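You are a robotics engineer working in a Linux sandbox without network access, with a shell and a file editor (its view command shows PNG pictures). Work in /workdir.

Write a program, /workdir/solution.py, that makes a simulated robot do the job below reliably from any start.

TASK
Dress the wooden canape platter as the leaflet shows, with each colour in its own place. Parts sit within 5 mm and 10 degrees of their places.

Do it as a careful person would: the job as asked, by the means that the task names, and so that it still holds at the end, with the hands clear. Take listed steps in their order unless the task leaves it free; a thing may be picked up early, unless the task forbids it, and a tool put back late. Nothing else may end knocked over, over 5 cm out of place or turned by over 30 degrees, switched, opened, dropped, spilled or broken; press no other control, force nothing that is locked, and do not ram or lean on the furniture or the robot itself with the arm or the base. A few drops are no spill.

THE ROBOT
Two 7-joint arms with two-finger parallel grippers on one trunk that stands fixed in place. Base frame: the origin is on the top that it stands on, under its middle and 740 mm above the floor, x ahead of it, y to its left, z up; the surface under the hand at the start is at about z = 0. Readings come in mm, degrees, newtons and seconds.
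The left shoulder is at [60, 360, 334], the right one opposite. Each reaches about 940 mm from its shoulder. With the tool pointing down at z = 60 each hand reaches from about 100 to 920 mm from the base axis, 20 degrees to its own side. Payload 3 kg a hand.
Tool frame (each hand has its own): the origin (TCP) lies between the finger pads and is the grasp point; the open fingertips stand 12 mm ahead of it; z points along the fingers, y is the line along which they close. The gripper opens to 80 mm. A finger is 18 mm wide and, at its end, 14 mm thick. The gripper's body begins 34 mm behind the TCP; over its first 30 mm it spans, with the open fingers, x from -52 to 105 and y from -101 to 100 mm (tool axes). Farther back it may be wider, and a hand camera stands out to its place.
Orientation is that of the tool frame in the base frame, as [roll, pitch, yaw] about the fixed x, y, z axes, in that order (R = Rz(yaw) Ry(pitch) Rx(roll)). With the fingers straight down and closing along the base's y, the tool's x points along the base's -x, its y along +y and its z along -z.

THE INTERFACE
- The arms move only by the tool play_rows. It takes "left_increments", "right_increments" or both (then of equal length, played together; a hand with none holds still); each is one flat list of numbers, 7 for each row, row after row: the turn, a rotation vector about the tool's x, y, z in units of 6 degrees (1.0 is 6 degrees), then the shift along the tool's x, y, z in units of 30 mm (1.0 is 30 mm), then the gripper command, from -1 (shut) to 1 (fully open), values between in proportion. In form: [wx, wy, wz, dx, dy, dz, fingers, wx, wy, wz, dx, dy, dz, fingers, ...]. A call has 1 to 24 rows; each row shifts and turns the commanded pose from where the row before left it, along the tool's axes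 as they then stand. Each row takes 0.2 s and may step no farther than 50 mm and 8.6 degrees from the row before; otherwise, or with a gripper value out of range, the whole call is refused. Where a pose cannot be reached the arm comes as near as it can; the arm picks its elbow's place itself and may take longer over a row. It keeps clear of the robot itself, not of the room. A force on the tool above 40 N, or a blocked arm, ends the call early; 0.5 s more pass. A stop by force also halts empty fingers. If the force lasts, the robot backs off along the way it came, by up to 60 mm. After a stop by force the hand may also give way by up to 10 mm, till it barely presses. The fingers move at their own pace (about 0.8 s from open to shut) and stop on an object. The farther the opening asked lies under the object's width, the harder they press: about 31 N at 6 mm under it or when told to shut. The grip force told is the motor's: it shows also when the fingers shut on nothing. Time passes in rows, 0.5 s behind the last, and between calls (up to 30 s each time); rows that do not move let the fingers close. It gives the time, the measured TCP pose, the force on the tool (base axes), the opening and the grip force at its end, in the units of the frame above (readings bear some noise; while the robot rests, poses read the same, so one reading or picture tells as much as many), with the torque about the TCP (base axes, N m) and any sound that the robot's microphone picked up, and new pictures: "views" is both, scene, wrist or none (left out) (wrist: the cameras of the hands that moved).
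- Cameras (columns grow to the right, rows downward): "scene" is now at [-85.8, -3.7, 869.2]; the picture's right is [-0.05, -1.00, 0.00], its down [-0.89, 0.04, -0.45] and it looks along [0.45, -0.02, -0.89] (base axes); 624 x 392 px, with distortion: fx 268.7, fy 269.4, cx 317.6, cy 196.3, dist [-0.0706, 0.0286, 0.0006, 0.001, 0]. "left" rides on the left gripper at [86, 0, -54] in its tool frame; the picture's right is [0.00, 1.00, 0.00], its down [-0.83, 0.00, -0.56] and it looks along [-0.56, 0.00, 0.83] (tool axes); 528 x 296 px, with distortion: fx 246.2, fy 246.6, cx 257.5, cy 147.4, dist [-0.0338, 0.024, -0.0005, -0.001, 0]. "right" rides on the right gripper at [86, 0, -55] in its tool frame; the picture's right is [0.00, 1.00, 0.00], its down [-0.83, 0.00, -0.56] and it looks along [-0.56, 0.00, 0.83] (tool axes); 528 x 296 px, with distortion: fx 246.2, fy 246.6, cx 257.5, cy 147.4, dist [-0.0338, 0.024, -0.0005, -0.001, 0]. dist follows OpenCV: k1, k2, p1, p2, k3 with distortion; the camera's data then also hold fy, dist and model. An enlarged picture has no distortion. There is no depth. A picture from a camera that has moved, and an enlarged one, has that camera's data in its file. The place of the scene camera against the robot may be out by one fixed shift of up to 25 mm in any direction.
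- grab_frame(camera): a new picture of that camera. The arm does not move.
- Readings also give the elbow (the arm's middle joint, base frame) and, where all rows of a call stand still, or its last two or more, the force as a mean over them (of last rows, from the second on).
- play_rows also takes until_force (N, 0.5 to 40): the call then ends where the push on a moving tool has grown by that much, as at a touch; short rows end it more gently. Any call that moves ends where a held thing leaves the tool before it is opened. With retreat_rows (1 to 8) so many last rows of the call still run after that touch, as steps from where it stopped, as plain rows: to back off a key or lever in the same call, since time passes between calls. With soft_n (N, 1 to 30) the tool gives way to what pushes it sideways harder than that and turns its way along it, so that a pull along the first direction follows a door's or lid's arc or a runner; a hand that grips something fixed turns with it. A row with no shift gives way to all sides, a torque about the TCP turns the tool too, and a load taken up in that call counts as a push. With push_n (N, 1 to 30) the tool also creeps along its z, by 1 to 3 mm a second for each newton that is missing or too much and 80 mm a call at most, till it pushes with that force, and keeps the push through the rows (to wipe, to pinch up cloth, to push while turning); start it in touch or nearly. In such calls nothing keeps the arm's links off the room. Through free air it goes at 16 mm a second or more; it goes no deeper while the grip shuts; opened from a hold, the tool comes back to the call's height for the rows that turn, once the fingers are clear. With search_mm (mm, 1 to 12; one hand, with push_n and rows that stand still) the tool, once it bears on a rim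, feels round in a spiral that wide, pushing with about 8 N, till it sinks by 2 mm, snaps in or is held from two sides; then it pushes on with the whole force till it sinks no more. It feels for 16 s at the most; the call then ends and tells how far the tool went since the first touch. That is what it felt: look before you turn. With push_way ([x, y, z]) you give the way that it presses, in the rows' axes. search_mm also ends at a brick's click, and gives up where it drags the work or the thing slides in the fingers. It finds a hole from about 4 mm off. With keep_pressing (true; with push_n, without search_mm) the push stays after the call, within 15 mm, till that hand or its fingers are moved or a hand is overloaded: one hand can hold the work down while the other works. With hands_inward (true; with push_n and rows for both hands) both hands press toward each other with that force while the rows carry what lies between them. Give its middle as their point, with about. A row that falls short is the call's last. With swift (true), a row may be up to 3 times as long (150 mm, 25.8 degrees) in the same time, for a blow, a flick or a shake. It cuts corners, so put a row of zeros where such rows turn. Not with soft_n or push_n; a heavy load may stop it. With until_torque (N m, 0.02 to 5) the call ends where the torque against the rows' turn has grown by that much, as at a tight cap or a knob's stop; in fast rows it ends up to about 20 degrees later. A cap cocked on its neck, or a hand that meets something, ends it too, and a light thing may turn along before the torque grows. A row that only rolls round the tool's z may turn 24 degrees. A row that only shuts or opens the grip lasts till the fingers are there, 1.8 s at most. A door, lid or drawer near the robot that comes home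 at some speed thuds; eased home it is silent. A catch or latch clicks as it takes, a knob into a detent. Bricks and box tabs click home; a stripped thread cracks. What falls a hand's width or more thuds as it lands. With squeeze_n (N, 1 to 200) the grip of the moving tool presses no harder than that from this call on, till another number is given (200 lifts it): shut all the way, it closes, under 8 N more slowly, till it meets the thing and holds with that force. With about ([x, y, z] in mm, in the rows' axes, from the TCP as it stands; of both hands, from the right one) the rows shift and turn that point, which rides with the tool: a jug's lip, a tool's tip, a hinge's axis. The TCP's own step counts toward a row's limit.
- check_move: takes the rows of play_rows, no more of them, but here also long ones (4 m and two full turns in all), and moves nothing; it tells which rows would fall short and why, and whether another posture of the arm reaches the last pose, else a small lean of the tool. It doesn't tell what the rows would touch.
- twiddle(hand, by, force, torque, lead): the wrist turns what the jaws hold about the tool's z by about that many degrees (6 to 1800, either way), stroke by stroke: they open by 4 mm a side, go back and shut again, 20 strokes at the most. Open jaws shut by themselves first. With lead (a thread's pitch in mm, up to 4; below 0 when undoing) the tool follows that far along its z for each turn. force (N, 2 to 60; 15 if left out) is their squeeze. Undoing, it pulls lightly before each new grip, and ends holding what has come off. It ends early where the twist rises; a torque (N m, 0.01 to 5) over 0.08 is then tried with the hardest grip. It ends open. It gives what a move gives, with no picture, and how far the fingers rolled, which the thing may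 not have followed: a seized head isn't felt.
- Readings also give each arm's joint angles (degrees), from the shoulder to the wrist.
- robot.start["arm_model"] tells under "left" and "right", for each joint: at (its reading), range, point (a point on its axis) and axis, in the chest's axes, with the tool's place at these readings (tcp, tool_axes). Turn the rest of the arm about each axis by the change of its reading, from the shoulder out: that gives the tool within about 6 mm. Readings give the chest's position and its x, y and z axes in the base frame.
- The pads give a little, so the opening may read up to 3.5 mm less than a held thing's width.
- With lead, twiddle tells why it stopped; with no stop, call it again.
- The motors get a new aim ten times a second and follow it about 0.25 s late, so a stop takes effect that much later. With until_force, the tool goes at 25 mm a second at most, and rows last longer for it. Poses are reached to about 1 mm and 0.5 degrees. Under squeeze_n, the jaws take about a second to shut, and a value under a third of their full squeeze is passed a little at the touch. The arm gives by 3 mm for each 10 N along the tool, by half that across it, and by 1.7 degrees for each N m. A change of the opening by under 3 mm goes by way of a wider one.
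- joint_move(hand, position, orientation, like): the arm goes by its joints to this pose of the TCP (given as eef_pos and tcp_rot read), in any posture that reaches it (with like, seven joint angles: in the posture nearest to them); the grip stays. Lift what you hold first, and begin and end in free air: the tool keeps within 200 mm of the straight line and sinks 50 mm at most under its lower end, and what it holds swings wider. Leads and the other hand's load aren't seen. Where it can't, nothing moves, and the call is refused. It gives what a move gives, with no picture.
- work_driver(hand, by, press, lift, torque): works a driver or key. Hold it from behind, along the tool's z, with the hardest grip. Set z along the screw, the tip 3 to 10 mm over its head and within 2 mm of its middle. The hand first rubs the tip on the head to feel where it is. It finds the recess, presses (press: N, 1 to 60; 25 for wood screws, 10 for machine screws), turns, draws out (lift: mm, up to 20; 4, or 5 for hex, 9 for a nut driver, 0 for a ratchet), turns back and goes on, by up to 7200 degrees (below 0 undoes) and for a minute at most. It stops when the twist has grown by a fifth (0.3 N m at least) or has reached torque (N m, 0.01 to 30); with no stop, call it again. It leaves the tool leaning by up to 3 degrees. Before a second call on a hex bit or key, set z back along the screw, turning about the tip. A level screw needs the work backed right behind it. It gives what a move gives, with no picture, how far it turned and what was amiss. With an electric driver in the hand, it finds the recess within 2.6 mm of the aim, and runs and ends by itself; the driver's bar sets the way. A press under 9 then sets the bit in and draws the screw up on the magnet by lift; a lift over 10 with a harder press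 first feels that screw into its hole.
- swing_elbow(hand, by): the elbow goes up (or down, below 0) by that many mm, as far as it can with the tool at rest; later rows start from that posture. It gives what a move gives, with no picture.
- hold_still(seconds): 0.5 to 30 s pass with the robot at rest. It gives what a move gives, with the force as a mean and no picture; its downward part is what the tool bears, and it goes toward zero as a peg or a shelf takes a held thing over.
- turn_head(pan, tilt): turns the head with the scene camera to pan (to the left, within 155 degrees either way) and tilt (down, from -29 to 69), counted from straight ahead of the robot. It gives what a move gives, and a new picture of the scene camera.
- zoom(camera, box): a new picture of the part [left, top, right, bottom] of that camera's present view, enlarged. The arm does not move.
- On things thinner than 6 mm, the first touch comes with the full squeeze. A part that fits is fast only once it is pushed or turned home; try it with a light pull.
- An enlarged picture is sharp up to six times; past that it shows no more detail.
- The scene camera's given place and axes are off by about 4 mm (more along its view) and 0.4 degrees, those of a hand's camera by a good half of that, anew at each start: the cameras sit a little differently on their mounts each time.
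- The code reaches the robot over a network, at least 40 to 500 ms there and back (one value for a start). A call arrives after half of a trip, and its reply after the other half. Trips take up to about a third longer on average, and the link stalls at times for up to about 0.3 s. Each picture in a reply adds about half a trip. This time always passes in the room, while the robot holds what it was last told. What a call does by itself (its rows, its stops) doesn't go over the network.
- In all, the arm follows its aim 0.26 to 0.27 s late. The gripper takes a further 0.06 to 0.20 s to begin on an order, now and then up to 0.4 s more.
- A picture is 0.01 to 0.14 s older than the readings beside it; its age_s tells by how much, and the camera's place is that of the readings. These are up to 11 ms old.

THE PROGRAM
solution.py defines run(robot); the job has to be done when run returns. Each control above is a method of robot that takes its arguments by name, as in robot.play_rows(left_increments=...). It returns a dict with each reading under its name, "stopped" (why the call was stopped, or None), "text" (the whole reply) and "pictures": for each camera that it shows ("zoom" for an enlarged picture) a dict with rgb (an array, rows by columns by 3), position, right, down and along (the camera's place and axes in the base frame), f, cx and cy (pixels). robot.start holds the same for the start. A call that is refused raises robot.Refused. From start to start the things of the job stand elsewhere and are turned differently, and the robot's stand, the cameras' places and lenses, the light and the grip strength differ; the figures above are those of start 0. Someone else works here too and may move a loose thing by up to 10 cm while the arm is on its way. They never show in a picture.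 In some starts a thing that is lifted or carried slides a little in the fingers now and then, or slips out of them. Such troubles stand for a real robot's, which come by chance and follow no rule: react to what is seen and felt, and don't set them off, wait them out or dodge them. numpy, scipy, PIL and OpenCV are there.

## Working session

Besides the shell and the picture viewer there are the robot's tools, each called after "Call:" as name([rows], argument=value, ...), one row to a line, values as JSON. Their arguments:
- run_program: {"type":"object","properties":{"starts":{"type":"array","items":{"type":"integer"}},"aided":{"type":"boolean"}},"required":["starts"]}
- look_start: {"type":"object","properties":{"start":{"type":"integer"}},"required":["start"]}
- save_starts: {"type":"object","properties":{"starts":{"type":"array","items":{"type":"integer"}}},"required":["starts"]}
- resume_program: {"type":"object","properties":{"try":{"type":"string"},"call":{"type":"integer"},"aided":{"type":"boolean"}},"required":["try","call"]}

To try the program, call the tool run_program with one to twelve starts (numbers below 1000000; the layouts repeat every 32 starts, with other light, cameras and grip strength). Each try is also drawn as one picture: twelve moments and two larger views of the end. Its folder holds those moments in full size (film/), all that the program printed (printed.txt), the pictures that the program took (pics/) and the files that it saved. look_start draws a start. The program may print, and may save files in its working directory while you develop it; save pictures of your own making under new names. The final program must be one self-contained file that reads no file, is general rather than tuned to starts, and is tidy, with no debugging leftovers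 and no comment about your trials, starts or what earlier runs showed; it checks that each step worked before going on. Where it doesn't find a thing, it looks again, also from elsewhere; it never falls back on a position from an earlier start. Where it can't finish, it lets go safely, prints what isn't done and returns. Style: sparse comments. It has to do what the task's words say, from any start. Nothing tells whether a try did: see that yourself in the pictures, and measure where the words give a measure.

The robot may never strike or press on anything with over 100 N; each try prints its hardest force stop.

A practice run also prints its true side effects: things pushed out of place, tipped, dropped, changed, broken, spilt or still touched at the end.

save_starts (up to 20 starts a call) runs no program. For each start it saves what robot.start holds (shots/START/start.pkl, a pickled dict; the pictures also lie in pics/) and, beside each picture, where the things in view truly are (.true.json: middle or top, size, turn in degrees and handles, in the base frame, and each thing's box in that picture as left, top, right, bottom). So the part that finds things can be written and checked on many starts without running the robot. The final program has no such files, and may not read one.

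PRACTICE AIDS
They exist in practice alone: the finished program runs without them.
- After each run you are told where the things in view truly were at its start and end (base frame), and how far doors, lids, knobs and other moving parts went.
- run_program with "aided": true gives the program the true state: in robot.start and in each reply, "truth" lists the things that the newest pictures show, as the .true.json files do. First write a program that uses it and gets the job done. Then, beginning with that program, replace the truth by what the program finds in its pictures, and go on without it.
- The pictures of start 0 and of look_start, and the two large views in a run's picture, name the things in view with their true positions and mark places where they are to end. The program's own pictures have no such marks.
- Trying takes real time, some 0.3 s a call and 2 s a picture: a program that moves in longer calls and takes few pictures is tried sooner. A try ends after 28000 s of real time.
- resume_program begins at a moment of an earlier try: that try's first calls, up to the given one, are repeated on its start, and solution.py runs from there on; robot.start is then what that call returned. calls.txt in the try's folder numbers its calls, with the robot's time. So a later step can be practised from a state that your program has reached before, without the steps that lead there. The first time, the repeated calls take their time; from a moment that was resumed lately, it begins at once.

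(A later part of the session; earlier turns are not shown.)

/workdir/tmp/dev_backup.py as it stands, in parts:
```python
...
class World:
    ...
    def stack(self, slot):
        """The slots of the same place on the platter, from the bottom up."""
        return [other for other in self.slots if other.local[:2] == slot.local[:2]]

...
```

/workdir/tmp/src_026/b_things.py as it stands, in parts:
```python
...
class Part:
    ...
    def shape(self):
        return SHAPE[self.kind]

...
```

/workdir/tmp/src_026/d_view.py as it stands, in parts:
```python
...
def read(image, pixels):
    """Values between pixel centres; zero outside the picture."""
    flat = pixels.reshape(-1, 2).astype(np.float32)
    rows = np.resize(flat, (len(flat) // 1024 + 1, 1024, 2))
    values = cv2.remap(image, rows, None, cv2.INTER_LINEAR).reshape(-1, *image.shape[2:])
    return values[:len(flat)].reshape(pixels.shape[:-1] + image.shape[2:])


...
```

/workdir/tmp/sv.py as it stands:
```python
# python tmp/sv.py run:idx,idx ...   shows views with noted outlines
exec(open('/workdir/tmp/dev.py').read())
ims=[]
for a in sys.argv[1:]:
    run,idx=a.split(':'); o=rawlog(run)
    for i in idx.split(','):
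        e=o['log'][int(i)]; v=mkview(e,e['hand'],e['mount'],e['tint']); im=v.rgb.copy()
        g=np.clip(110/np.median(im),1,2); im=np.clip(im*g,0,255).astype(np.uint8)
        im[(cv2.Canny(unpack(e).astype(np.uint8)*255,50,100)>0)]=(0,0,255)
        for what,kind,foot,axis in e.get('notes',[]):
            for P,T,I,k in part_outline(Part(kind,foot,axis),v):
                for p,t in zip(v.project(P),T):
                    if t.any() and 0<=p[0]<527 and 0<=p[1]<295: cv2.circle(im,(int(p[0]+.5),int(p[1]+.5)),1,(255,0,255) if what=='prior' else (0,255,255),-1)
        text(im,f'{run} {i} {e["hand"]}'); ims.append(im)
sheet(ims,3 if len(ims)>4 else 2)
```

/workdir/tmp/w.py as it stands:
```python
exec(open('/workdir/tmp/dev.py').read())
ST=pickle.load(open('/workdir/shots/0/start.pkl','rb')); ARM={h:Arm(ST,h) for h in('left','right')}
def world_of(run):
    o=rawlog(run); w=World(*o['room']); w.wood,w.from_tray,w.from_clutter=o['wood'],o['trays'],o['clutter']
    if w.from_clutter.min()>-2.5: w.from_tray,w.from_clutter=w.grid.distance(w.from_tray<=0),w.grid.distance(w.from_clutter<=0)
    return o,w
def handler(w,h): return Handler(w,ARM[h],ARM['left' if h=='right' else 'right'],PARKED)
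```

```bash
cd /workdir; python tmp/an.py 026_start106 | cut -c1-170 | head -70; cat > tmp/t10.py <<'E'
exec(open('/workdir/tmp/w.py').read())
run=sys.argv[1]
o,w=world_of(run)
im=np.stack([(w.from_clutter<0)*255,(w.from_tray<0)*255,w.wood*120],-1).astype(np.uint8)[::-1,::-1]
im=cv2.resize(im,None,fx=3,fy=3,interpolation=cv2.INTER_NEAREST)
for a in sys.argv[2:]:
    x,y=map(float,a.split(',')); c=((np.array([x,y])-w.grid.low)/4); cv2.circle(im,(int((w.wood.shape[1]-c[1])*3),int((w.wood.shape[0]-c[0])*3)),5,(255,255,255),2)
cv2.imwrite('/workdir/tmp/g.png',im[...,::-1])
E
python tmp/t10.py 026_start106 547,180
```

```text
v3 platter [385.8 8 -90.2] 0.82 3.839319513588757
v6 plan avocado right [548.1 180.1 11.3] ((61.0), False, ([28, 33, -90]), 50)
v7 lowered [1.9 -0.8 12.3] True
v7 PRINT the fingers do not get down to the avocado
v8 plan avocado right [547.1 179.5 10.9] ((61.9), False, ([17, 19, -97]), 55)
v9 lowered [0.6 -0.1 23] True
v9 PRINT the fingers do not get down to the avocado
v18 plan avocado left [547.7 181.2 11.6] ((64.0), False, ([-0, -5, -100]), 65)
v19 lowered [-0.6 0.4 27.7] True
v19 PRINT the fingers do not get down to the avocado
v20 plan avocado left [546.9 179.4 11.4] ((65.5), False, ([25, 4, -97]), 65)
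v21 lowered [0.6 -0 27.7] True
v21 PRINT the fingers do not get down to the avocado
v22 plan avocado left [547.5 181.1 11.6] ((64.3), False, ([34, 33, -88]), 55)
v23 lowered [-0.1 0.1 24.7] True
v23 PRINT the fingers do not get down to the avocado
v28 plan avocado left [547.6 181 11.4] ((65.6), False, ([-11, 2, -99]), 80)
v29 lowered [-0.3 0 23.3] True
v29 PRINT the fingers do not get down to the avocado
v30 plan avocado left [546 180.9 11.4] ((66.2), False, ([15, 0, -99]), 73)
v31 lowered [-0 -0.5 28.1] True
v31 PRINT the fingers do not get down to the avocado
v32 plan avocado left [547.6 181.4 11.4] ((68.3), False, ([15, 1, -99]), 65)
v33 aside [654.6 400.3 17]
v35 posture left [2 -9 17 96 -24 63 -117] [-5 27 -0 10 -21 -17 27]
v35 STOP joint_move (left hand): the force on the tool passed its limit at 40 N (the readings 
v35 PRINT stopped (left hand): the force on the tool passed its limit at 40 N (the readings are from after the stop); the commanded pose is now the measured one
v35 aside [645.4 372.1 18.8]
v39 PRINT The platter is dressed.
v39 real 2645 cpu 561 MB 135
```

View /workdir/tmp/g.png

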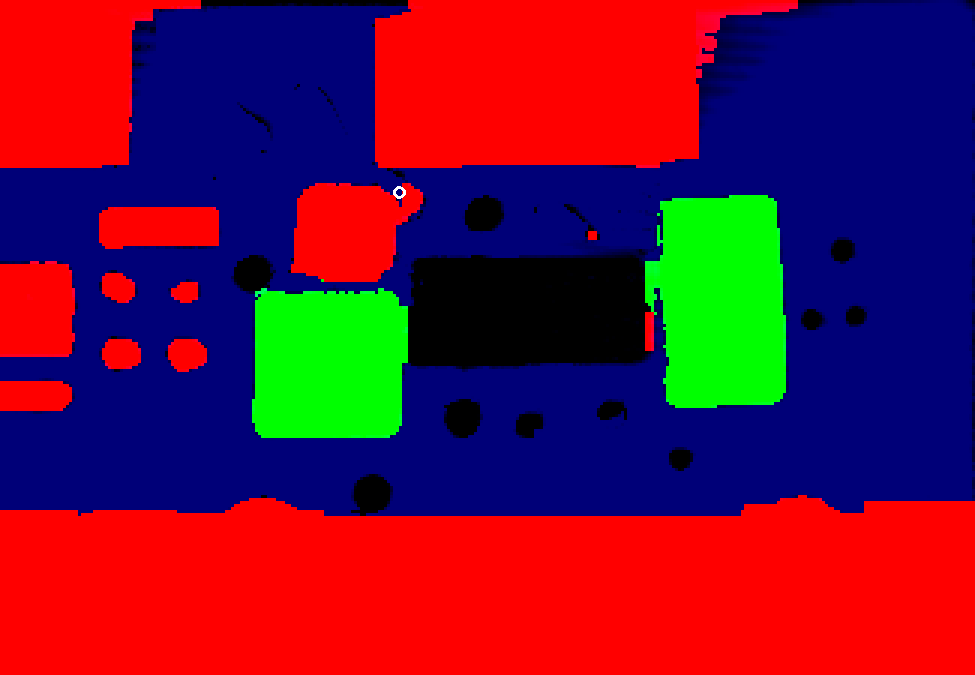

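```bash
cd /workdir; python tmp/sv.py 026_start106:6,7,18,32,33,39
```

```text
(no output)
```

View /workdir/tmp/g.png

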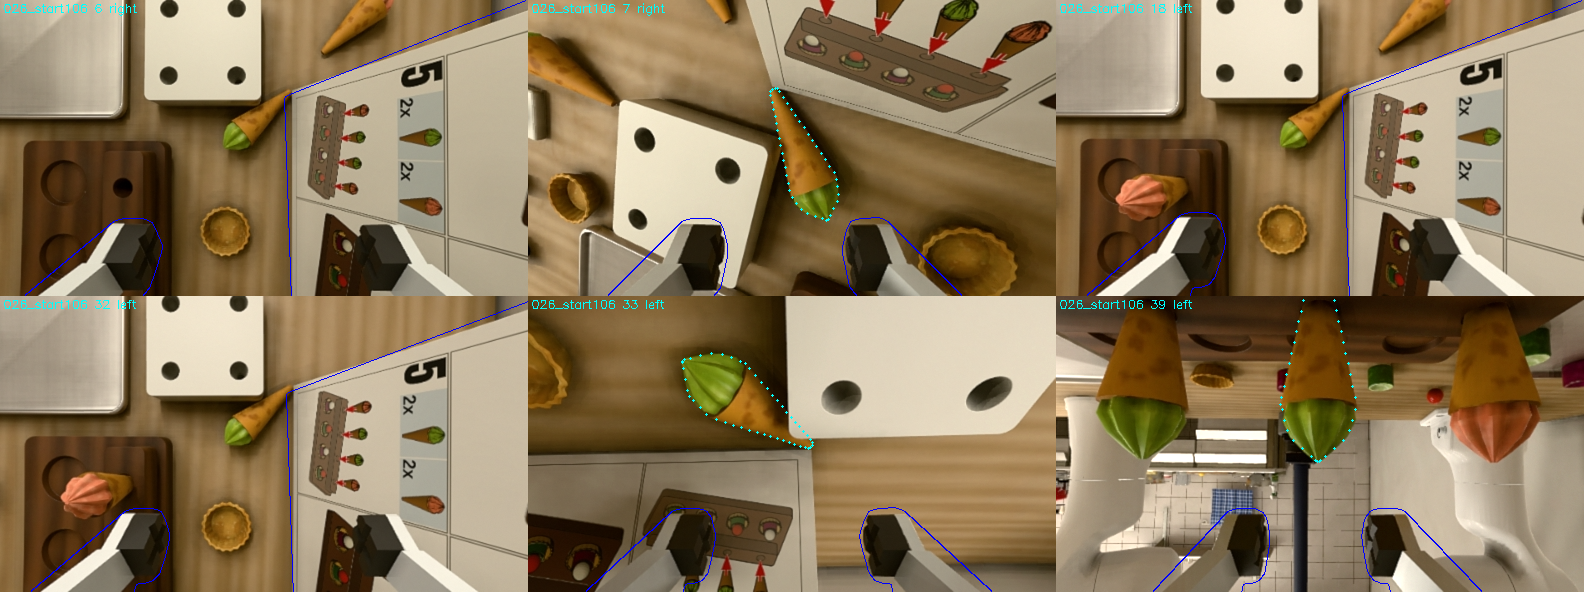

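Call:
run_program(starts=[149,150,152,153,154,155,156,157,158,159,128,132], aided=true)

```text
start 149: the program ran to its end; ended at 3613 s after 1389 calls; force stops 0; side effects: none; picture: runs/028_start149/film.png
truly, at the start (base frame, mm): canape platter middle [390.0, 0.0, 24.0], turned -90.0 degrees; tart shell middle [98.0, 78.0, 8.0], turned -22.0 degrees; beetroot cup middle [222.0, -164.0, 11.0], turned 86.0 degrees; mozzarella pearl middle [270.0, -41.0, 11.0], turned 60.0 degrees; salmon cone middle [686.0, 309.0, 11.0], turned -69.0 degrees; tart shell middle [381.0, 256.0, 12.0], turned 100.0 degrees; cucumber cup middle [296.0, -291.0, 15.0], turned -164.0 degrees; cherry tomato middle [193.0, -336.0, 11.0], turned 165.0 degrees; avocado cone middle [272.0, 131.0, 11.0], turned -99.0 degrees; tart shell middle [195.0, 5.0, 8.0], turned -22.0 degrees; beetroot cup middle [244.0, -241.0, 11.0], turned 29.0 degrees; mozzarella pearl middle [367.0, -286.0, 15.0], turned 92.0 degrees; avocado cone middle [472.0, 343.0, 11.0], turned -134.0 degrees; tart shell middle [508.0, 125.0, 8.0], turned 133.0 degrees; cucumber cup middle [281.0, 66.0, 11.0], turned -137.0 degrees; cherry tomato middle [532.0, -402.0, 11.0], turned -20.0 degrees
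truly, at the end (base frame, mm): canape platter middle [390.0, 0.0, 24.0], turned -90.0 degrees; tart shell middle [360.0, -108.0, 23.0], turned -51.0 degrees; beetroot cup middle [359.0, 108.0, 30.0], turned 129.0 degrees; mozzarella pearl middle [360.0, 107.0, 47.0], turned 79.0 degrees; salmon cone middle [686.0, 309.0, 11.0], turned -69.0 degrees; tart shell middle [358.0, 108.0, 23.0], turned 77.0 degrees; cucumber cup middle [360.0, -108.0, 30.0], turned -156.0 degrees; cherry tomato middle [361.0, 34.0, 47.0], turned 118.0 degrees; avocado cone middle [272.0, 131.0, 11.0], turned -99.0 degrees; tart shell middle [359.0, 35.0, 23.0], turned -4.0 degrees; beetroot cup middle [360.0, -36.0, 30.0], turned 49.0 degrees; mozzarella pearl middle [367.0, -286.0, 15.0], turned 92.0 degrees; avocado cone middle [472.0, 343.0, 11.0], turned -134.0 degrees; tart shell middle [359.0, -37.0, 23.0], turned 58.0 degrees; cucumber cup middle [360.0, 33.0, 30.0], turned -139.0 degrees; cherry tomato middle [360.0, -109.0, 47.0], turned 59.0 degrees
the mozzarella has gone from its place
the mozzarella has gone from its place
no mozzarella is to be found
the mozzarella has gone from its place
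the mozzarella has gone from its place
no mozzarella is to be found
no mozzarella is to be found
no mozzarella is to be found
no mozzarella is to be found
no mozzarella is to be found
no mozzarella is to be found
the mozzarella has gone from its place
no mozzarella is to be found
no mozzarella is to be found
ne 1407, in look
    self.travel(hand, q)
    ~~~~~~~~~~~^^^^^^^^^
  File "solution.py", line 1387, in travel
    hand.joint_move(q)
    ~~~~~~~~~~~~~~~^^^
  File "solution.py", line 1335, in joint_move
    stopped = self.move("joint_move", hand=self.name, position=p.tolist(), like=q.tolist(),
                        orientation=Rotation.from_matrix(R).as_euler("xyz", degrees=True).tolist())
  File "solution.py", line 1294, in move
    stopped = self.link.call(control, **arguments)
  File "solution.py", line 1801, in _dev_call
    if time.time() - T0 > 6000: raise RuntimeError("dev time limit")
                                ^^^^^^^^^^^^^^^^^^^^^^^^^^^^^^^^^^^^
RuntimeError: dev time limit

start 150: the program ran to its end; ended at 1479 s after 521 calls; force stops 0; side effects: none; picture: runs/028_start150/film.png
truly, at the start (base frame, mm): canape platter middle [390.0, -200.0, 24.0], turned -90.0 degrees; tart shell middle [190.0, -186.0, 8.0], turned 25.0 degrees; beetroot cup middle [611.0, -463.0, 11.0], turned -29.0 degrees; salmon cone middle [601.0, 164.0, 11.0], turned 140.0 degrees; tart shell middle [96.0, 45.0, 8.0], turned 69.0 degrees; cucumber cup middle [244.0, -293.0, 11.0], turned 151.0 degrees; cherry tomato middle [541.0, -306.0, 11.0], turned -160.0 degrees; avocado cone middle [636.0, 79.0, 11.0], turned -56.0 degrees; tart shell middle [270.0, -107.0, 8.0], turned 12.0 degrees; beetroot cup middle [501.0, -235.0, 11.0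], turned -70.0 degrees; mozzarella pearl middle [688.0, -459.0, 11.0], turned -141.0 degrees; avocado cone middle [511.0, 156.0, 11.0], turned -99.0 degrees; tart shell middle [269.0, -221.0, 8.0], turned -8.0 degrees; cucumber cup middle [536.0, -170.0, 11.0], turned -165.0 degrees; cherry tomato middle [488.0, -602.0, 11.0], turned 80.0 degrees; salmon cone middle [498.0, -58.0, 11.0], turned 18.0 degrees
truly, at the end (base frame, mm): canape platter middle [390.0, -200.0, 24.0], turned -90.0 degrees; tart shell middle [359.0, -236.0, 23.0], turned 45.0 degrees; beetroot cup middle [359.0, -236.0, 30.0], turned 61.0 degrees; mozzarella pearl middle [360.0, -91.0, 47.0], turned -173.0 degrees; salmon cone middle [435.0, -308.0, 67.0], turned -136.0 degrees; tart shell middle [360.0, -308.0, 23.0], turned 119.0 degrees; cucumber cup middle [359.0, -308.0, 30.0], turned -174.0 degrees; cherry tomato middle [360.0, -164.0, 47.0], turned -130.0 degrees; avocado cone middle [435.0, -235.0, 67.0], turned -132.0 degrees; tart shell middle [359.0, -92.0, 23.0], turned 1.0 degrees; beetroot cup middle [358.0, -91.0, 30.0], turned -82.0 degrees; mozzarella pearl middle [360.0, -236.0, 47.0], turned -133.0 degrees; avocado cone middle [434.0, -164.0, 67.0], turned -126.0 degrees; tart shell middle [360.0, -163.0, 23.0], turned -50.0 degrees; cucumber cup middle [360.0, -163.0, 30.0], turned 177.0 degrees; cherry tomato middle [360.0, -307.0, 47.0], turned 111.0 degrees
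the cucumber was not caught
the mozzarella is no longer where it was
the avocado does not go into its place
The platter is dressed.

start 152: the program ran to its end; ended at 2439 s after 665 calls; force stops 0; side effects: none; picture: runs/028_start152/film.png
truly, at the start (base frame, mm): canape platter middle [263.0, -6.0, 24.0], turned 166.0 degrees; tart shell middle [277.0, 399.0, 8.0], turned -172.0 degrees; beetroot cup middle [487.0, -272.0, 15.0], turned -24.0 degrees; mozzarella pearl middle [340.0, -413.0, 11.0], turned 137.0 degrees; salmon cone middle [489.0, 175.0, 11.0], turned 82.0 degrees; tart shell middle [293.0, 261.0, 12.0], turned -155.0 degrees; cucumber cup middle [651.0, -298.0, 11.0], turned -171.0 degrees; cherry tomato middle [514.0, -117.0, 11.0], turned -131.0 degrees; avocado cone middle [491.0, 86.0, 11.0], turned 34.0 degrees; tart shell middle [145.0, 211.0, 8.0], turned 120.0 degrees; beetroot cup middle [411.0, -275.0, 15.0], turned -111.0 degrees; mozzarella pearl middle [275.0, -377.0, 11.0], turned 34.0 degrees; avocado cone middle [531.0, -9.0, 11.0], turned -15.0 degrees; tart shell middle [413.0, 152.0, 8.0], turned -178.0 degrees; cucumber cup middle [436.0, -383.0, 11.0], turned 36.0 degrees; cherry tomato middle [203.0, -259.0, 11.0], turned 98.0 degrees
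truly, at the end (base frame, mm): canape platter middle [263.0, -6.0, 24.0], turned 166.0 degrees; tart shell middle [167.0, 51.0, 23.0], turned -40.0 degrees; beetroot cup middle [237.0, 31.0, 30.0], turned 65.0 degrees; mozzarella pearl middle [237.0, 32.0, 47.0], turned -125.0 degrees; salmon cone middle [505.0, 213.0, 11.0], turned 109.0 degrees; tart shell middle [305.0, 15.0, 23.0], turned -160.0 degrees; cucumber cup middle [304.0, 13.0, 30.0], turned -98.0 degrees; cherry tomato middle [305.0, 12.0, 47.0], turned -106.0 degrees; avocado cone middle [217.0, -39.0, 67.0], turned 151.0 degrees; tart shell middle [235.0, 33.0, 23.0], turned -159.0 degrees; beetroot cup middle [375.0, -5.0, 30.0], turned -141.0 degrees; mozzarella pearl middle [376.0, -5.0, 47.0], turned 64.0 degrees; avocado cone middle [287.0, -57.0, 67.0], turned 143.0 degrees; tart shell middle [376.0, -3.0, 23.0], turned 174.0 degrees; cucumber cup middle [168.0, 50.0, 30.0], turned 110.0 degrees; cherry tomato middle [167.0, 49.0, 47.0], turned 59.0 degrees
the cucumber was not caught
the fingers do not get down to the salmon
the fingers do not get down to the salmon
the fingers do not get down to the salmon
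the fingers do not get down to the salmon
the fingers do not get down to the salmon
the fingers do not get down to the salmon
the fingers do not get down to the salmon
the fingers do not get down to the salmon
the fingers do not get down to the salmon
the fingers do not get down to the salmon
the fingers do not get down to the salmon
the fingers do not get down to the salmon
the fingers do not get down to the salmon
the fingers do not get down to the salmon
the fingers do not get down to the salmon
the fingers do not get down to the salmon
the salmon slipped out of the fingers
the salmon slipped out of the fingers
the salmon was not caught
Giving up: the salmon cannot be put in its place
Not done: the platter lacks salmon.

start 153: the program ran to its end; ended at 1294 s after 470 calls; force stops 0; side effects: none; picture: runs/028_start153/film.png
truly, at the start (base frame, mm): canape platter middle [412.0, 12.0, 24.0], turned -93.0 degrees; tart shell middle [255.0, 340.0, 12.0], turned -110.0 degrees; beetroot cup middle [289.0, -358.0, 11.0], turned -106.0 degrees; mozzarella pearl middle [231.0, 46.0, 11.0], turned 142.0 degrees; salmon cone middle [113.0, 180.0, 11.0], turned -83.0 degrees; tart shell middle [268.0, 119.0, 8.0], turned -162.0 degrees; cucumber cup middle [213.0, -59.0, 11.0], turned -146.0 degrees; cherry tomato middle [209.0, -267.0, 11.0], turned -71.0 degrees; avocado cone middle [673.0, 279.0, 11.0], turned -129.0 degrees; tart shell middle [379.0, 389.0, 8.0], turned -10.0 degrees; beetroot cup middle [528.0, -122.0, 11.0], turned 109.0 degrees; mozzarella pearl middle [286.0, -127.0, 11.0], turned 1.0 degrees; avocado cone middle [454.0, 349.0, 11.0], turned 167.0 degrees; tart shell middle [581.0, 390.0, 8.0], turned 141.0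 degrees; cucumber cup middle [453.0, -284.0, 15.0], turned 18.0 degrees; cherry tomato middle [632.0, -308.0, 11.0], turned -120.0 degrees
truly, at the end (base frame, mm): canape platter middle [411.0, 11.0, 24.0], turned -93.0 degrees; tart shell middle [384.0, 48.0, 23.0], turned -143.0 degrees; beetroot cup middle [381.0, -24.0, 30.0], turned -156.0 degrees; mozzarella pearl middle [385.0, 119.0, 47.0], turned -173.0 degrees; salmon cone middle [450.0, -99.0, 67.0], turned -118.0 degrees; tart shell middle [386.0, 120.0, 23.0], turned -177.0 degrees; cucumber cup middle [384.0, 48.0, 30.0], turned -114.0 degrees; cherry tomato middle [383.0, 47.0, 47.0], turned -48.0 degrees; avocado cone middle [453.0, -27.0, 67.0], turned -117.0 degrees; tart shell middle [376.0, -96.0, 23.0], turned -91.0 degrees; beetroot cup middle [386.0, 120.0, 30.0], turned 111.0 degrees; mozzarella pearl middle [382.0, -24.0, 47.0], turned 28.0 degrees; avocado cone middle [457.0, 46.0, 67.0], turned 134.0 degrees; tart shell middle [380.0, -23.0, 23.0], turned 46.0 degrees; cucumber cup middle [377.0, -96.0, 30.0], turned 13.0 degrees; cherry tomato middle [375.0, -96.0, 47.0], turned -77.0 degrees
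the tart was not caught
the fingers do not get down to the salmon
The platter is dressed.

start 154: the program ran to its end; ended at 1261 s after 462 calls; force stops 0; side effects: none; picture: runs/028_start154/film.png
truly, at the start (base frame, mm): canape platter middle [390.0, 50.0, 24.0], turned -90.0 degrees; tart shell middle [324.0, 283.0, 12.0], turned 89.0 degrees; beetroot cup middle [357.0, -321.0, 11.0], turned 56.0 degrees; mozzarella pearl middle [247.0, 82.0, 11.0], turned 160.0 degrees; salmon cone middle [504.0, 92.0, 11.0], turned 13.0 degrees; tart shell middle [185.0, 234.0, 8.0], turned -39.0 degrees; cucumber cup middle [576.0, -203.0, 11.0], turned 141.0 degrees; cherry tomato middle [219.0, -102.0, 11.0], turned -165.0 degrees; avocado cone middle [608.0, 322.0, 11.0], turned 150.0 degrees; tart shell middle [316.0, 387.0, 12.0], turned 4.0 degrees; beetroot cup middle [491.0, -59.0, 11.0], turned 87.0 degrees; mozzarella pearl middle [260.0, -56.0, 11.0], turned -93.0 degrees; avocado cone middle [545.0, 229.0, 17.0], turned -79.0 degrees; tart shell middle [520.0, 153.0, 8.0], turned 177.0 degrees; cucumber cup middle [165.0, -37.0, 11.0], turned 112.0 degrees; cherry tomato middle [542.0, -93.0, 11.0], turned -49.0 degrees
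truly, at the end (base frame, mm): canape platter middle [390.0, 50.0, 24.0], turned -90.0 degrees; tart shell middle [359.0, 157.0, 23.0], turned 81.0 degrees; beetroot cup middle [360.0, 13.0, 30.0], turned 86.0 degrees; mozzarella pearl middle [360.0, 158.0, 47.0], turned 140.0 degrees; salmon cone middle [433.0, 158.0, 67.0], turned 33.0 degrees; tart shell middle [359.0, -58.0, 23.0], turned -10.0 degrees; cucumber cup middle [359.0, -58.0, 30.0], turned 169.0 degrees; cherry tomato middle [358.0, 88.0, 47.0], turned -176.0 degrees; avocado cone middle [434.0, 13.0, 67.0], turned -108.0 degrees; tart shell middle [359.0, 13.0, 23.0], turned -23.0 degrees; beetroot cup middle [359.0, 158.0, 30.0], turned 106.0 degrees; mozzarella pearl middle [360.0, 14.0, 47.0], turned -89.0 degrees; avocado cone middle [434.0, 86.0, 67.0], turned -120.0 degrees; tart shell middle [359.0, 87.0, 23.0], turned -179.0 degrees; cucumber cup middle [359.0, 89.0, 30.0], turned 81.0 degrees; cherry tomato middle [359.0, -58.0, 47.0], turned -20.0 degrees
the tart is no longer where it was
The platter is dressed.

start 155: the program ran to its end; ended at 1233 s after 469 calls; force stops 0; side effects: none; picture: runs/028_start155/film.png
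truly, at the start (base frame, mm): canape platter middle [370.0, -97.0, 24.0], turned -94.0 degrees; tart shell middle [183.0, 256.0, 8.0], turned 157.0 degrees; beetroot cup middle [174.0, -177.0, 11.0], turned 91.0 degrees; mozzarella pearl middle [251.0, -177.0, 11.0], turned 107.0 degrees; salmon cone middle [477.0, 276.0, 11.0], turned 96.0 degrees; tart shell middle [187.0, -14.0, 8.0], turned 72.0 degrees; cucumber cup middle [492.0, -16.0, 11.0], turned -115.0 degrees; cherry tomato middle [433.0, -529.0, 11.0], turned 133.0 degrees; avocado cone middle [712.0, 229.0, 11.0], turned -94.0 degrees; tart shell middle [280.0, 124.0, 12.0], turned -178.0 degrees; beetroot cup middle [387.0, -358.0, 15.0], turned 158.0 degrees; mozzarella pearl middle [233.0, -424.0, 11.0], turned 126.0 degrees; avocado cone middle [532.0, -105.0, 11.0], turned -108.0 degrees; tart shell middle [353.0, 290.0, 8.0], turned 64.0 degrees; cucumber cup middle [312.0, -411.0, 15.0], turned 134.0 degrees; cherry tomato middle [543.0, -223.0, 11.0], turned 88.0 degrees
truly, at the end (base frame, mm): canape platter middle [370.0, -97.0, 24.0], turned -94.0 degrees; tart shell middle [338.0, -132.0, 23.0], turned -136.0 degrees; beetroot cup middle [337.0, -131.0, 30.0], turned 80.0 degrees; mozzarella pearl middle [348.0, 12.0, 47.0], turned 132.0 degrees; salmon cone middle [406.0, -208.0, 67.0], turned -155.0 degrees; tart shell middle [343.0, -60.0, 23.0], turned 73.0 degrees; cucumber cup middle [343.0, -60.0, 30.0], turned -148.0 degrees; cherry tomato middle [333.0, -201.0, 47.0], turned 169.0 degrees; avocado cone middle [412.0, -137.0, 67.0], turned -82.0 degrees; tart shell middle [348.0, 12.0, 23.0], turned 172.0 degrees; beetroot cup middle [348.0, 11.0, 30.0], turned 160.0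 degrees; mozzarella pearl middle [337.0, -132.0, 47.0], turned 86.0 degrees; avocado cone middle [417.0, -65.0, 67.0], turned -140.0 degrees; tart shell middle [334.0, -201.0, 23.0], turned -167.0 degrees; cucumber cup middle [333.0, -200.0, 30.0], turned 147.0 degrees; cherry tomato middle [342.0, -60.0, 47.0], turned 75.0 degrees
the beetroot was not caught
The platter is dressed.

start 156: the program ran to its end; ended at 1234 s after 480 calls; force stops 0; side effects: none; picture: runs/028_start156/film.png
truly, at the start (base frame, mm): canape platter middle [273.0, -105.0, 24.0], turned 58.0 degrees; tart shell middle [349.0, 149.0, 12.0], turned -4.0 degrees; beetroot cup middle [562.0, -454.0, 11.0], turned 22.0 degrees; mozzarella pearl middle [100.0, -219.0, 11.0], turned 41.0 degrees; salmon cone middle [484.0, -28.0, 11.0], turned -57.0 degrees; tart shell middle [170.0, 190.0, 8.0], turned -89.0 degrees; cucumber cup middle [447.0, -495.0, 11.0], turned -51.0 degrees; cherry tomato middle [420.0, -390.0, 15.0], turned 90.0 degrees; avocado cone middle [604.0, 189.0, 11.0], turned 94.0 degrees; tart shell middle [483.0, 258.0, 8.0], turned -56.0 degrees; beetroot cup middle [448.0, -334.0, 15.0], turned 133.0 degrees; mozzarella pearl middle [352.0, -479.0, 11.0], turned 33.0 degrees; avocado cone middle [491.0, -156.0, 11.0], turned 92.0 degrees; tart shell middle [453.0, 45.0, 8.0], turned 92.0 degrees; cucumber cup middle [575.0, -379.0, 11.0], turned -92.0 degrees; cherry tomato middle [523.0, -240.0, 11.0], turned 130.0 degrees
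truly, at the end (base frame, mm): canape platter middle [273.0, -105.0, 24.0], turned 58.0 degrees; tart shell middle [317.0, -91.0, 23.0], turned 19.0 degrees; beetroot cup middle [318.0, -90.0, 30.0], turned 80.0 degrees; mozzarella pearl middle [243.0, -214.0, 48.0], turned 99.0 degrees; salmon cone middle [178.0, -173.0, 67.0], turned -66.0 degrees; tart shell middle [280.0, -152.0, 23.0], turned -69.0 degrees; cucumber cup middle [357.0, -29.0, 30.0], turned 19.0 degrees; cherry tomato middle [357.0, -29.0, 47.0], turned 160.0 degrees; avocado cone middle [255.0, -51.0, 67.0], turned -120.0 degrees; tart shell middle [356.0, -30.0, 23.0], turned -48.0 degrees; beetroot cup middle [241.0, -213.0, 30.0], turned -145.0 degrees; mozzarella pearl middle [319.0, -90.0, 47.0], turned 115.0 degrees; avocado cone middle [217.0, -112.0, 67.0], turned 15.0 degrees; tart shell middle [240.0, -211.0, 23.0], turned 15.0 degrees; cucumber cup middle [281.0, -152.0, 30.0], turned -54.0 degrees; cherry tomato middle [280.0, -152.0, 47.0], turned 97.0 degrees
the fingers do not get down to the tart
the avocado does not go into its place
The platter is dressed.

start 157: the program ran to its end; ended at 1137 s after 457 calls; force stops 0; side effects: none; picture: runs/028_start157/film.png
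truly, at the start (base frame, mm): canape platter middle [380.0, -11.0, 24.0], turned -90.0 degrees; tart shell middle [217.0, 138.0, 8.0], turned -89.0 degrees; beetroot cup middle [215.0, 11.0, 11.0], turned -15.0 degrees; mozzarella pearl middle [186.0, -275.0, 11.0], turned -71.0 degrees; salmon cone middle [562.0, 375.0, 11.0], turned 85.0 degrees; tart shell middle [122.0, 182.0, 8.0], turned 63.0 degrees; cucumber cup middle [218.0, -108.0, 11.0], turned 62.0 degrees; cherry tomato middle [415.0, -420.0, 11.0], turned 91.0 degrees; avocado cone middle [307.0, 393.0, 15.0], turned 132.0 degrees; tart shell middle [263.0, 245.0, 12.0], turned -78.0 degrees; beetroot cup middle [139.0, -121.0, 11.0], turned 80.0 degrees; mozzarella pearl middle [632.0, -263.0, 11.0], turned -37.0 degrees; avocado cone middle [413.0, 391.0, 16.0], turned 150.0 degrees; tart shell middle [268.0, 326.0, 12.0], turned 175.0 degrees; cucumber cup middle [488.0, -52.0, 11.0], turned 108.0 degrees; cherry tomato middle [493.0, -387.0, 11.0], turned 12.0 degrees
truly, at the end (base frame, mm): canape platter middle [380.0, -11.0, 24.0], turned -90.0 degrees; tart shell middle [350.0, 96.0, 23.0], turned -116.0 degrees; beetroot cup middle [350.0, 97.0, 30.0], turned 25.0 degrees; mozzarella pearl middle [349.0, 97.0, 47.0], turned -122.0 degrees; salmon cone middle [424.0, -120.0, 67.0], turned -128.0 degrees; tart shell middle [349.0, -48.0, 23.0], turned 114.0 degrees; cucumber cup middle [349.0, -119.0, 30.0], turned 66.0 degrees; cherry tomato middle [350.0, -119.0, 47.0], turned 156.0 degrees; avocado cone middle [424.0, -48.0, 67.0], turned -113.0 degrees; tart shell middle [349.0, 25.0, 23.0], turned -67.0 degrees; beetroot cup middle [349.0, -51.0, 30.0], turned 80.0 degrees;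 mozzarella pearl middle [349.0, -50.0, 47.0], turned 32.0 degrees; avocado cone middle [424.0, 24.0, 67.0], turned 104.0 degrees; tart shell middle [350.0, -120.0, 23.0], turned -125.0 degrees; cucumber cup middle [347.0, 24.0, 30.0], turned 104.0 degrees; cherry tomato middle [347.0, 23.0, 47.0], turned 79.0 degrees
the avocado does not go into its place
The platter is dressed.

start 158: the program ran to its end; ended at 3082 s after 690 calls; force stops 0; side effects: none; picture: runs/028_start158/film.png
truly, at the start (base frame, mm): canape platter middle [390.0, 0.0, 24.0], turned -90.0 degrees; tart shell middle [193.0, -83.0, 8.0], turned -61.0 degrees; beetroot cup middle [275.0, -15.0, 11.0], turned -167.0 degrees; mozzarella pearl middle [286.0, -426.0, 11.0], turned -43.0 degrees; salmon cone middle [207.0, 97.0, 11.0], turned 154.0 degrees; tart shell middle [255.0, 409.0, 8.0], turned -91.0 degrees; cucumber cup middle [344.0, -300.0, 15.0], turned 51.0 degrees; cherry tomato middle [534.0, -138.0, 11.0], turned 10.0 degrees; avocado cone middle [650.0, 291.0, 11.0], turned -85.0 degrees; tart shell middle [567.0, 358.0, 8.0], turned 131.0 degrees; beetroot cup middle [281.0, -149.0, 11.0], turned 46.0 degrees; mozzarella pearl middle [165.0, -161.0, 11.0], turned -135.0 degrees; avocado cone middle [498.0, 86.0, 11.0], turned -167.0 degrees; tart shell middle [510.0, 0.0, 8.0], turned 51.0 degrees; cucumber cup middle [615.0, -253.0, 11.0], turned -75.0 degrees; cherry tomato middle [544.0, -79.0, 11.0], turned 94.0 degrees
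truly, at the end (base frame, mm): canape platter middle [389.0, 0.0, 24.0], turned -89.0 degrees; tart shell middle [358.0, 35.0, 23.0], turned -102.0 degrees; beetroot cup middle [359.0, 107.0, 30.0], turned -136.0 degrees; mozzarella pearl middle [358.0, -37.0, 47.0], turned -103.0 degrees; salmon cone middle [433.0, 108.0, 67.0], turned -113.0 degrees; tart shell middle [361.0, -109.0, 23.0], turned -80.0 degrees; cucumber cup middle [360.0, 34.0, 30.0], turned 101.0 degrees; cherry tomato middle [360.0, -108.0, 47.0], turned 4.0 degrees; avocado cone middle [433.0, 36.0, 67.0], turned -114.0 degrees; tart shell middle [358.0, -36.0, 23.0], turned 19.0 degrees; beetroot cup middle [358.0, -36.0, 30.0], turned 59.0 degrees; mozzarella pearl middle [358.0, 107.0, 47.0], turned -104.0 degrees; avocado cone middle [480.0, 89.0, 11.0], turned -159.0 degrees; tart shell middle [359.0, 106.0, 23.0], turned 63.0 degrees; cucumber cup middle [362.0, -108.0, 30.0], turned -4.0 degrees; cherry tomato middle [359.0, 35.0, 47.0], turned 70.0 degrees
the fingers do not get down to the salmon
the fingers do not get down to the salmon
the avocado slipped out of the fingers
the avocado was not caught
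no hand can take up the avocado
no hand can take up the avocado
the fingers do not get down to the salmon
the fingers do not get down to the salmon
the fingers do not get down to the salmon
no hand can take up the avocado
no hand can take up the avocado
no hand can take up the avocado
the fingers do not get down to the salmon
the fingers do not get down to the salmon
the fingers do not get down to the salmon
no hand can take up the avocado
no hand can take up the avocado
no hand can take up the avocado
the fingers do not get down to the salmon
the fingers do not get down to the salmon
the fingers do not get down to the salmon
no hand can take up the avocado
no hand can take up the avocado
no hand can take up the avocado
the fingers do not get down to the salmon
the fingers do not get down to the salmon
the fingers do not get down to the salmon
no hand can take up the avocado
no hand can take up the avocado
no hand can take up the avocado
the fingers do not get down to the salmon
the fingers do not get down to the salmon
the fingers do not get down to the salmon
no hand can take up the avocado
no hand can take up the avocado
no hand can take up the avocado
the fingers do not get down to the salmon
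g)
    ~~~~~~~~~~~~~~~~^^^^^^^^^^^^^^
  File "solution.py", line 1325, in set_fingers
    self.rows([np.zeros(6)] * 2, squeeze_n=SQUEEZE)
    ~~~~~~~~~^^^^^^^^^^^^^^^^^^^^^^^^^^^^^^^^^^^^^^
  File "solution.py", line 1305, in rows
    return self.move("play_rows", **{f"{self.name}_increments": flat}, **options)
           ~~~~~~~~~^^^^^^^^^^^^^^^^^^^^^^^^^^^^^^^^^^^^^^^^^^^^^^^^^^^^^^^^^^^^^
  File "solution.py", line 1294, in move
    stopped = self.link.call(control, **arguments)
  File "solution.py", line 1801, in _dev_call
    if time.time() - T0 > 6000: raise RuntimeError("dev time limit")
                                ^^^^^^^^^^^^^^^^^^^^^^^^^^^^^^^^^^^^
RuntimeError: dev time limit

start 159: the program ran to its end; ended at 1493 s after 351 calls; force stops 0; side effects: none; picture: runs/028_start159/film.png
truly, at the start (base frame, mm): canape platter middle [272.0, -158.0, 24.0], turned 0.0 degrees; tart shell middle [597.0, 264.0, 8.0], turned 177.0 degrees; beetroot cup middle [299.0, -28.0, 11.0], turned -148.0 degrees; mozzarella pearl middle [327.0, -526.0, 11.0], turned 131.0 degrees; salmon cone middle [413.0, -11.0, 11.0], turned 49.0 degrees; tart shell middle [531.0, -50.0, 8.0], turned 42.0 degrees; cucumber cup middle [380.0, -301.0, 15.0], turned -109.0 degrees; avocado cone middle [319.0, 206.0, 16.0], turned 128.0 degrees; tart shell middle [229.0, 281.0, 8.0], turned -29.0 degrees; beetroot cup middle [481.0, -195.0, 11.0], turned -86.0 degrees; mozzarella pearl middle [206.0, -320.0, 11.0], turned 135.0 degrees; avocado cone middle [675.0, 176.0, 11.0], turned 29.0 degrees; tart shell middle [256.0, 148.0, 12.0], turned 134.0 degrees; cucumber cup middle [551.0, -352.0, 11.0], turned 3.0 degrees; cherry tomato middle [480.0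, -252.0, 11.0], turned -5.0 degrees; salmon cone middle [557.0, -185.0, 11.0], turned -180.0 degrees
truly, at the end (base frame, mm): canape platter middle [272.0, -158.0, 24.0], turned 0.0 degrees; tart shell middle [381.0, -186.0, 23.0], turned 126.0 degrees; beetroot cup middle [165.0, -190.0, 30.0], turned -48.0 degrees; mozzarella pearl middle [308.0, -188.0, 47.0], turned -22.0 degrees; salmon cone middle [413.0, -11.0, 11.0], turned 49.0 degrees; tart shell middle [235.0, -188.0, 23.0], turned 28.0 degrees; cucumber cup middle [381.0, -187.0, 30.0], turned -99.0 degrees; cherry tomato middle [180.0, -370.0, 11.0], turned 96.0 degrees; avocado cone middle [319.0, 206.0, 16.0], turned 128.0 degrees; tart shell middle [310.0, -188.0, 23.0], turned 49.0 degrees; beetroot cup middle [307.0, -189.0, 30.0], turned -98.0 degrees; mozzarella pearl middle [165.0, -189.0, 47.0], turned 123.0 degrees; avocado cone middle [675.0, 176.0, 11.0], turned 29.0 degrees; tart shell middle [166.0, -190.0, 23.0], turned 140.0 degrees; cucumber cup middle [237.0, -190.0, 30.0], turned -156.0 degrees; cherry tomato middle [237.0, -189.0, 47.0], turned -23.0 degrees
the cucumber was not caught
no hand can take up the tomato
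no hand can take up the tomato
no hand can take up the tomato
no hand can take up the tomato
no hand can take up the tomato
no hand can take up the tomato
no hand can take up the tomato
no hand can take up the tomato
no hand can take up the tomato
no hand can take up the tomato
no hand can take up the tomato
no hand can take up the tomato
no hand can take up the tomato
no hand can take up the tomato
no hand can take up the tomato
no hand can take up the tomato
no hand can take up the tomato
no hand can take up the tomato
no hand can take up the tomato
Giving up: the tomato cannot be put in its place
Not done: the platter lacks tomato, salmon, avocado, avocado, salmon.

start 128: the program ran to its end; ended at 1183 s after 470 calls; force stops 0; side effects: none; picture: runs/028_start128/film.png
truly, at the start (base frame, mm): canape platter middle [390.0, 0.0, 24.0], turned -90.0 degrees; tart shell middle [372.0, 266.0, 12.0], turned 42.0 degrees; beetroot cup middle [129.0, -42.0, 11.0], turned 10.0 degrees; mozzarella pearl middle [103.0, -222.0, 11.0], turned -133.0 degrees; salmon cone middle [368.0, 410.0, 11.0], turned 97.0 degrees; tart shell middle [269.0, 2.0, 8.0], turned -27.0 degrees; cucumber cup middle [266.0, -79.0, 11.0], turned -154.0 degrees; cherry tomato middle [220.0, -397.0, 11.0], turned -155.0 degrees; avocado cone middle [454.0, 354.0, 11.0], turned 75.0 degrees; tart shell middle [619.0, 315.0, 8.0], turned -90.0 degrees; beetroot cup middle [472.0, -261.0, 15.0], turned 166.0 degrees; mozzarella pearl middle [182.0, -188.0, 11.0], turned 2.0 degrees; avocado cone middle [208.0, 103.0, 11.0], turned -89.0 degrees; tart shell middle [508.0, 138.0, 8.0], turned -20.0 degrees; cucumber cup middle [500.0, -71.0, 11.0], turned -124.0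 degrees; cherry tomato middle [215.0, -299.0, 11.0], turned 99.0 degrees
truly, at the end (base frame, mm): canape platter middle [390.0, 0.0, 24.0], turned -90.0 degrees; tart shell middle [359.0, -36.0, 23.0], turned 14.0 degrees; beetroot cup middle [360.0, 106.0, 30.0], turned 42.0 degrees; mozzarella pearl middle [359.0, -38.0, 47.0], turned -163.0 degrees; salmon cone middle [434.0, -108.0, 67.0], turned -154.0 degrees; tart shell middle [359.0, 107.0, 23.0], turned -20.0 degrees; cucumber cup middle [359.0, 35.0, 30.0], turned -149.0 degrees; cherry tomato middle [360.0, -109.0, 47.0], turned 140.0 degrees; avocado cone middle [434.0, -36.0, 67.0], turned -148.0 degrees; tart shell middle [359.0, -109.0, 23.0], turned 157.0 degrees; beetroot cup middle [359.0, -38.0, 30.0], turned 155.0 degrees; mozzarella pearl middle [360.0, 107.0, 47.0], turned 52.0 degrees; avocado cone middle [434.0, 36.0, 67.0], turned -117.0 degrees; tart shell middle [359.0, 35.0, 23.0], turned -5.0 degrees; cucumber cup middle [360.0, -109.0, 30.0], turned -152.0 degrees; cherry tomato middle [360.0, 35.0, 47.0], turned 38.0 degrees
the tomato slipped out of the fingers
The platter is dressed.

start 132: the program ran to its end; ended at 1153 s after 438 calls; force stops 0; side effects: none; picture: runs/028_start132/film.png
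truly, at the start (base frame, mm): canape platter middle [348.0, 28.0, 24.0], turned -176.0 degrees; tart shell middle [343.0, 393.0, 8.0], turned 69.0 degrees; beetroot cup middle [376.0, -353.0, 11.0], turned -41.0 degrees; mozzarella pearl middle [217.0, -196.0, 11.0], turned -5.0 degrees; salmon cone middle [144.0, 84.0, 11.0], turned -40.0 degrees; tart shell middle [185.0, 261.0, 8.0], turned 84.0 degrees; cucumber cup middle [378.0, -263.0, 15.0], turned -106.0 degrees; cherry tomato middle [133.0, -77.0, 11.0], turned -149.0 degrees; avocado cone middle [613.0, 364.0, 11.0], turned -77.0 degrees; tart shell middle [264.0, 435.0, 8.0], turned -166.0 degrees; beetroot cup middle [452.0, -271.0, 15.0], turned -10.0 degrees; mozzarella pearl middle [436.0, -93.0, 11.0], turned -39.0 degrees; avocado cone middle [452.0, 358.0, 11.0], turned -61.0 degrees; tart shell middle [351.0, 268.0, 12.0], turned -45.0 degrees; cucumber cup middle [246.0, -115.0, 11.0], turned 23.0 degrees; cherry tomato middle [410.0, -435.0, 11.0], turned 147.0 degrees
truly, at the end (base frame, mm): canape platter middle [348.0, 28.0, 24.0], turned -176.0 degrees; tart shell middle [311.0, 57.0, 23.0], turned -63.0 degrees; beetroot cup middle [311.0, 56.0, 30.0], turned -30.0 degrees; mozzarella pearl middle [311.0, 56.0, 47.0], turned 31.0 degrees; salmon cone middle [459.0, -8.0, 67.0], turned -51.0 degrees; tart shell middle [383.0, 62.0, 23.0], turned 113.0 degrees; cucumber cup middle [238.0, 52.0, 30.0], turned -93.0 degrees; cherry tomato middle [382.0, 61.0, 47.0], turned -93.0 degrees; avocado cone middle [315.0, -18.0, 67.0], turned -163.0 degrees; tart shell middle [240.0, 52.0, 23.0], turned -135.0 degrees; beetroot cup middle [454.0, 67.0, 30.0], turned 7.0 degrees; mozzarella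 pearl middle [455.0, 66.0, 47.0], turned -20.0 degrees; avocado cone middle [388.0, -13.0, 67.0], turned 52.0 degrees; tart shell middle [454.0, 66.0, 23.0], turned -77.0 degrees; cucumber cup middle [383.0, 61.0, 30.0], turned 27.0 degrees; cherry tomato middle [238.0, 51.0, 47.0], turned 178.0 degrees
The platter is dressed.
```

```bash
cd /workdir; cp -r src tmp/src_028; ls runs | grep 028; python tmp/an.py 028_start149 0 110 | cut -c1-170 | head -40; grep "stock" runs/028_start149/log.txt | cut -c1-110
```

```text
028_start128
028_start132
028_start149
028_start150
028_start152
028_start153
028_start154
028_start155
028_start156
028_start157
028_start158
028_start159
v3 platter found anew [389.3 -0.4 -89.9] 0.8928571428571429
v65 placed mozzarella left [359.1 107.6 46.8] tilt 0.0 s 0.00 | off [0 0 0]
v65 placed mozzarella left [359.3 -36.4 46.8] tilt 0.0 s 0.00 | off [0 0 0]
v95 PRINT the mozzarella has gone from its place
v109 PRINT the mozzarella has gone from its place
  File "solution.py", line 1841, in run
    _run(robot)
    ~~~~^^^^^^^
  File "solution.py", line 1766, in run
    job.dress()
    ~~~~~~~~~^^
  File "solution.py", line 1743, in dress
    self.fill(slot)
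    ~~~~~~~~~^^^^^^
  File "solution.py", line 1686, in fill
    part = max(strays, key=lambda part: part.middle[2]) if strays else self.choose(target)
                                                                       ~~~~~~~~~~~^^^^^^^^
  File "solution.py", line 1502, in choose
    self.search(candidates, self.lost_at)
    ~~~~~~~~~~~^^^^^^^^^^^^^^^^^^^^^^^^^^
  File "solution.py", line 1468, in search
    view = self.look(target, 420, wanted=cells[unseen & (weight > 0.3 * crowd.max())])
  File "solution.py", line 1407, in look
    self.travel(hand, q)
    ~~~~~~~~~~~^^^^^^^^^
  File "solution.py", line 1387, in travel
    hand.joint_move(q)
    ~~~~~~~~~~~~~~~^^^
  File "solution.py", line 1335, in joint_move
    stopped = self.move("joint_move", hand=self.name, position=p.tolist(), like=q.tolist(),
                        orientation=Rotation.from_matrix(R).as_euler("xyz", degrees=True).tolist())
  File "solution.py", line 1294, in move
    stopped = self.link.call(control, **arguments)
  File "solution.py", line 1801, in _dev_call
    if time.time() - T0 > 6000: raise RuntimeError("dev time limit")
                                ^^^^^^^^^^^^^^^^^^^^^^^^^^^^^^^^^^^^
RuntimeError: dev time limit

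[237s v28]   stock cucumber [281.5  67.1  10.8] tilt 0.0 yaw -33.8 0.83 493
[237s v28]   stock mozzarella [269.1 -40.9  11.2] tilt 0.0 yaw -27.4 1.00 460
[237s v28]   stock avocado [271.7 130.4  12. ] tilt 79.1 yaw 174.3 0.98 427
[237s v28]   stock tart [97.7 78.6  7.9] tilt 0.0 yaw -82.6 1.00 457
[237s v28]   stock beetroot [ 223.4 -164.6   10.4] tilt 0.1 yaw 163.5 1.00 397
[237s v28]   stock tomato [ 194.  -335.2   11. ] tilt 0.0 yaw -38.5 1.00 437
[237s v28]   stock beetroot [ 245.6 -240.3   14.4] tilt 0.0 yaw 128.3 0.93 408
[237s v28]   stock tart [195.7   4.7   7.7] tilt 0.0 yaw -160.4 0.80 423
[237s v28]   stock tart [508.9 123.5   8.4] tilt 0.0 yaw -18.3 1.00 420
[237s v28]   stock tart [383.6 255.1  11.6] tilt 0.0 yaw -34.1 0.88 533
[237s v28]   stock tomato [ 532.7 -401.2   11. ] tilt 0.0 yaw 20.9 1.00 454
[237s v28]   stock salmon [517.1 -82.7  11.7] tilt 81.0 yaw 120.2 1.00 450
[237s v28]   stock cucumber [ 295.3 -291.2   14.6] tilt 0.0 yaw 71.0 0.97 515
[237s v28]   stock salmon [686.2 309.7  12. ] tilt 79.9 yaw -156.0 0.97 439
[237s v28]   stock avocado [472.3 343.   11.6] tilt 78.6 yaw 137.6 0.96 534
```

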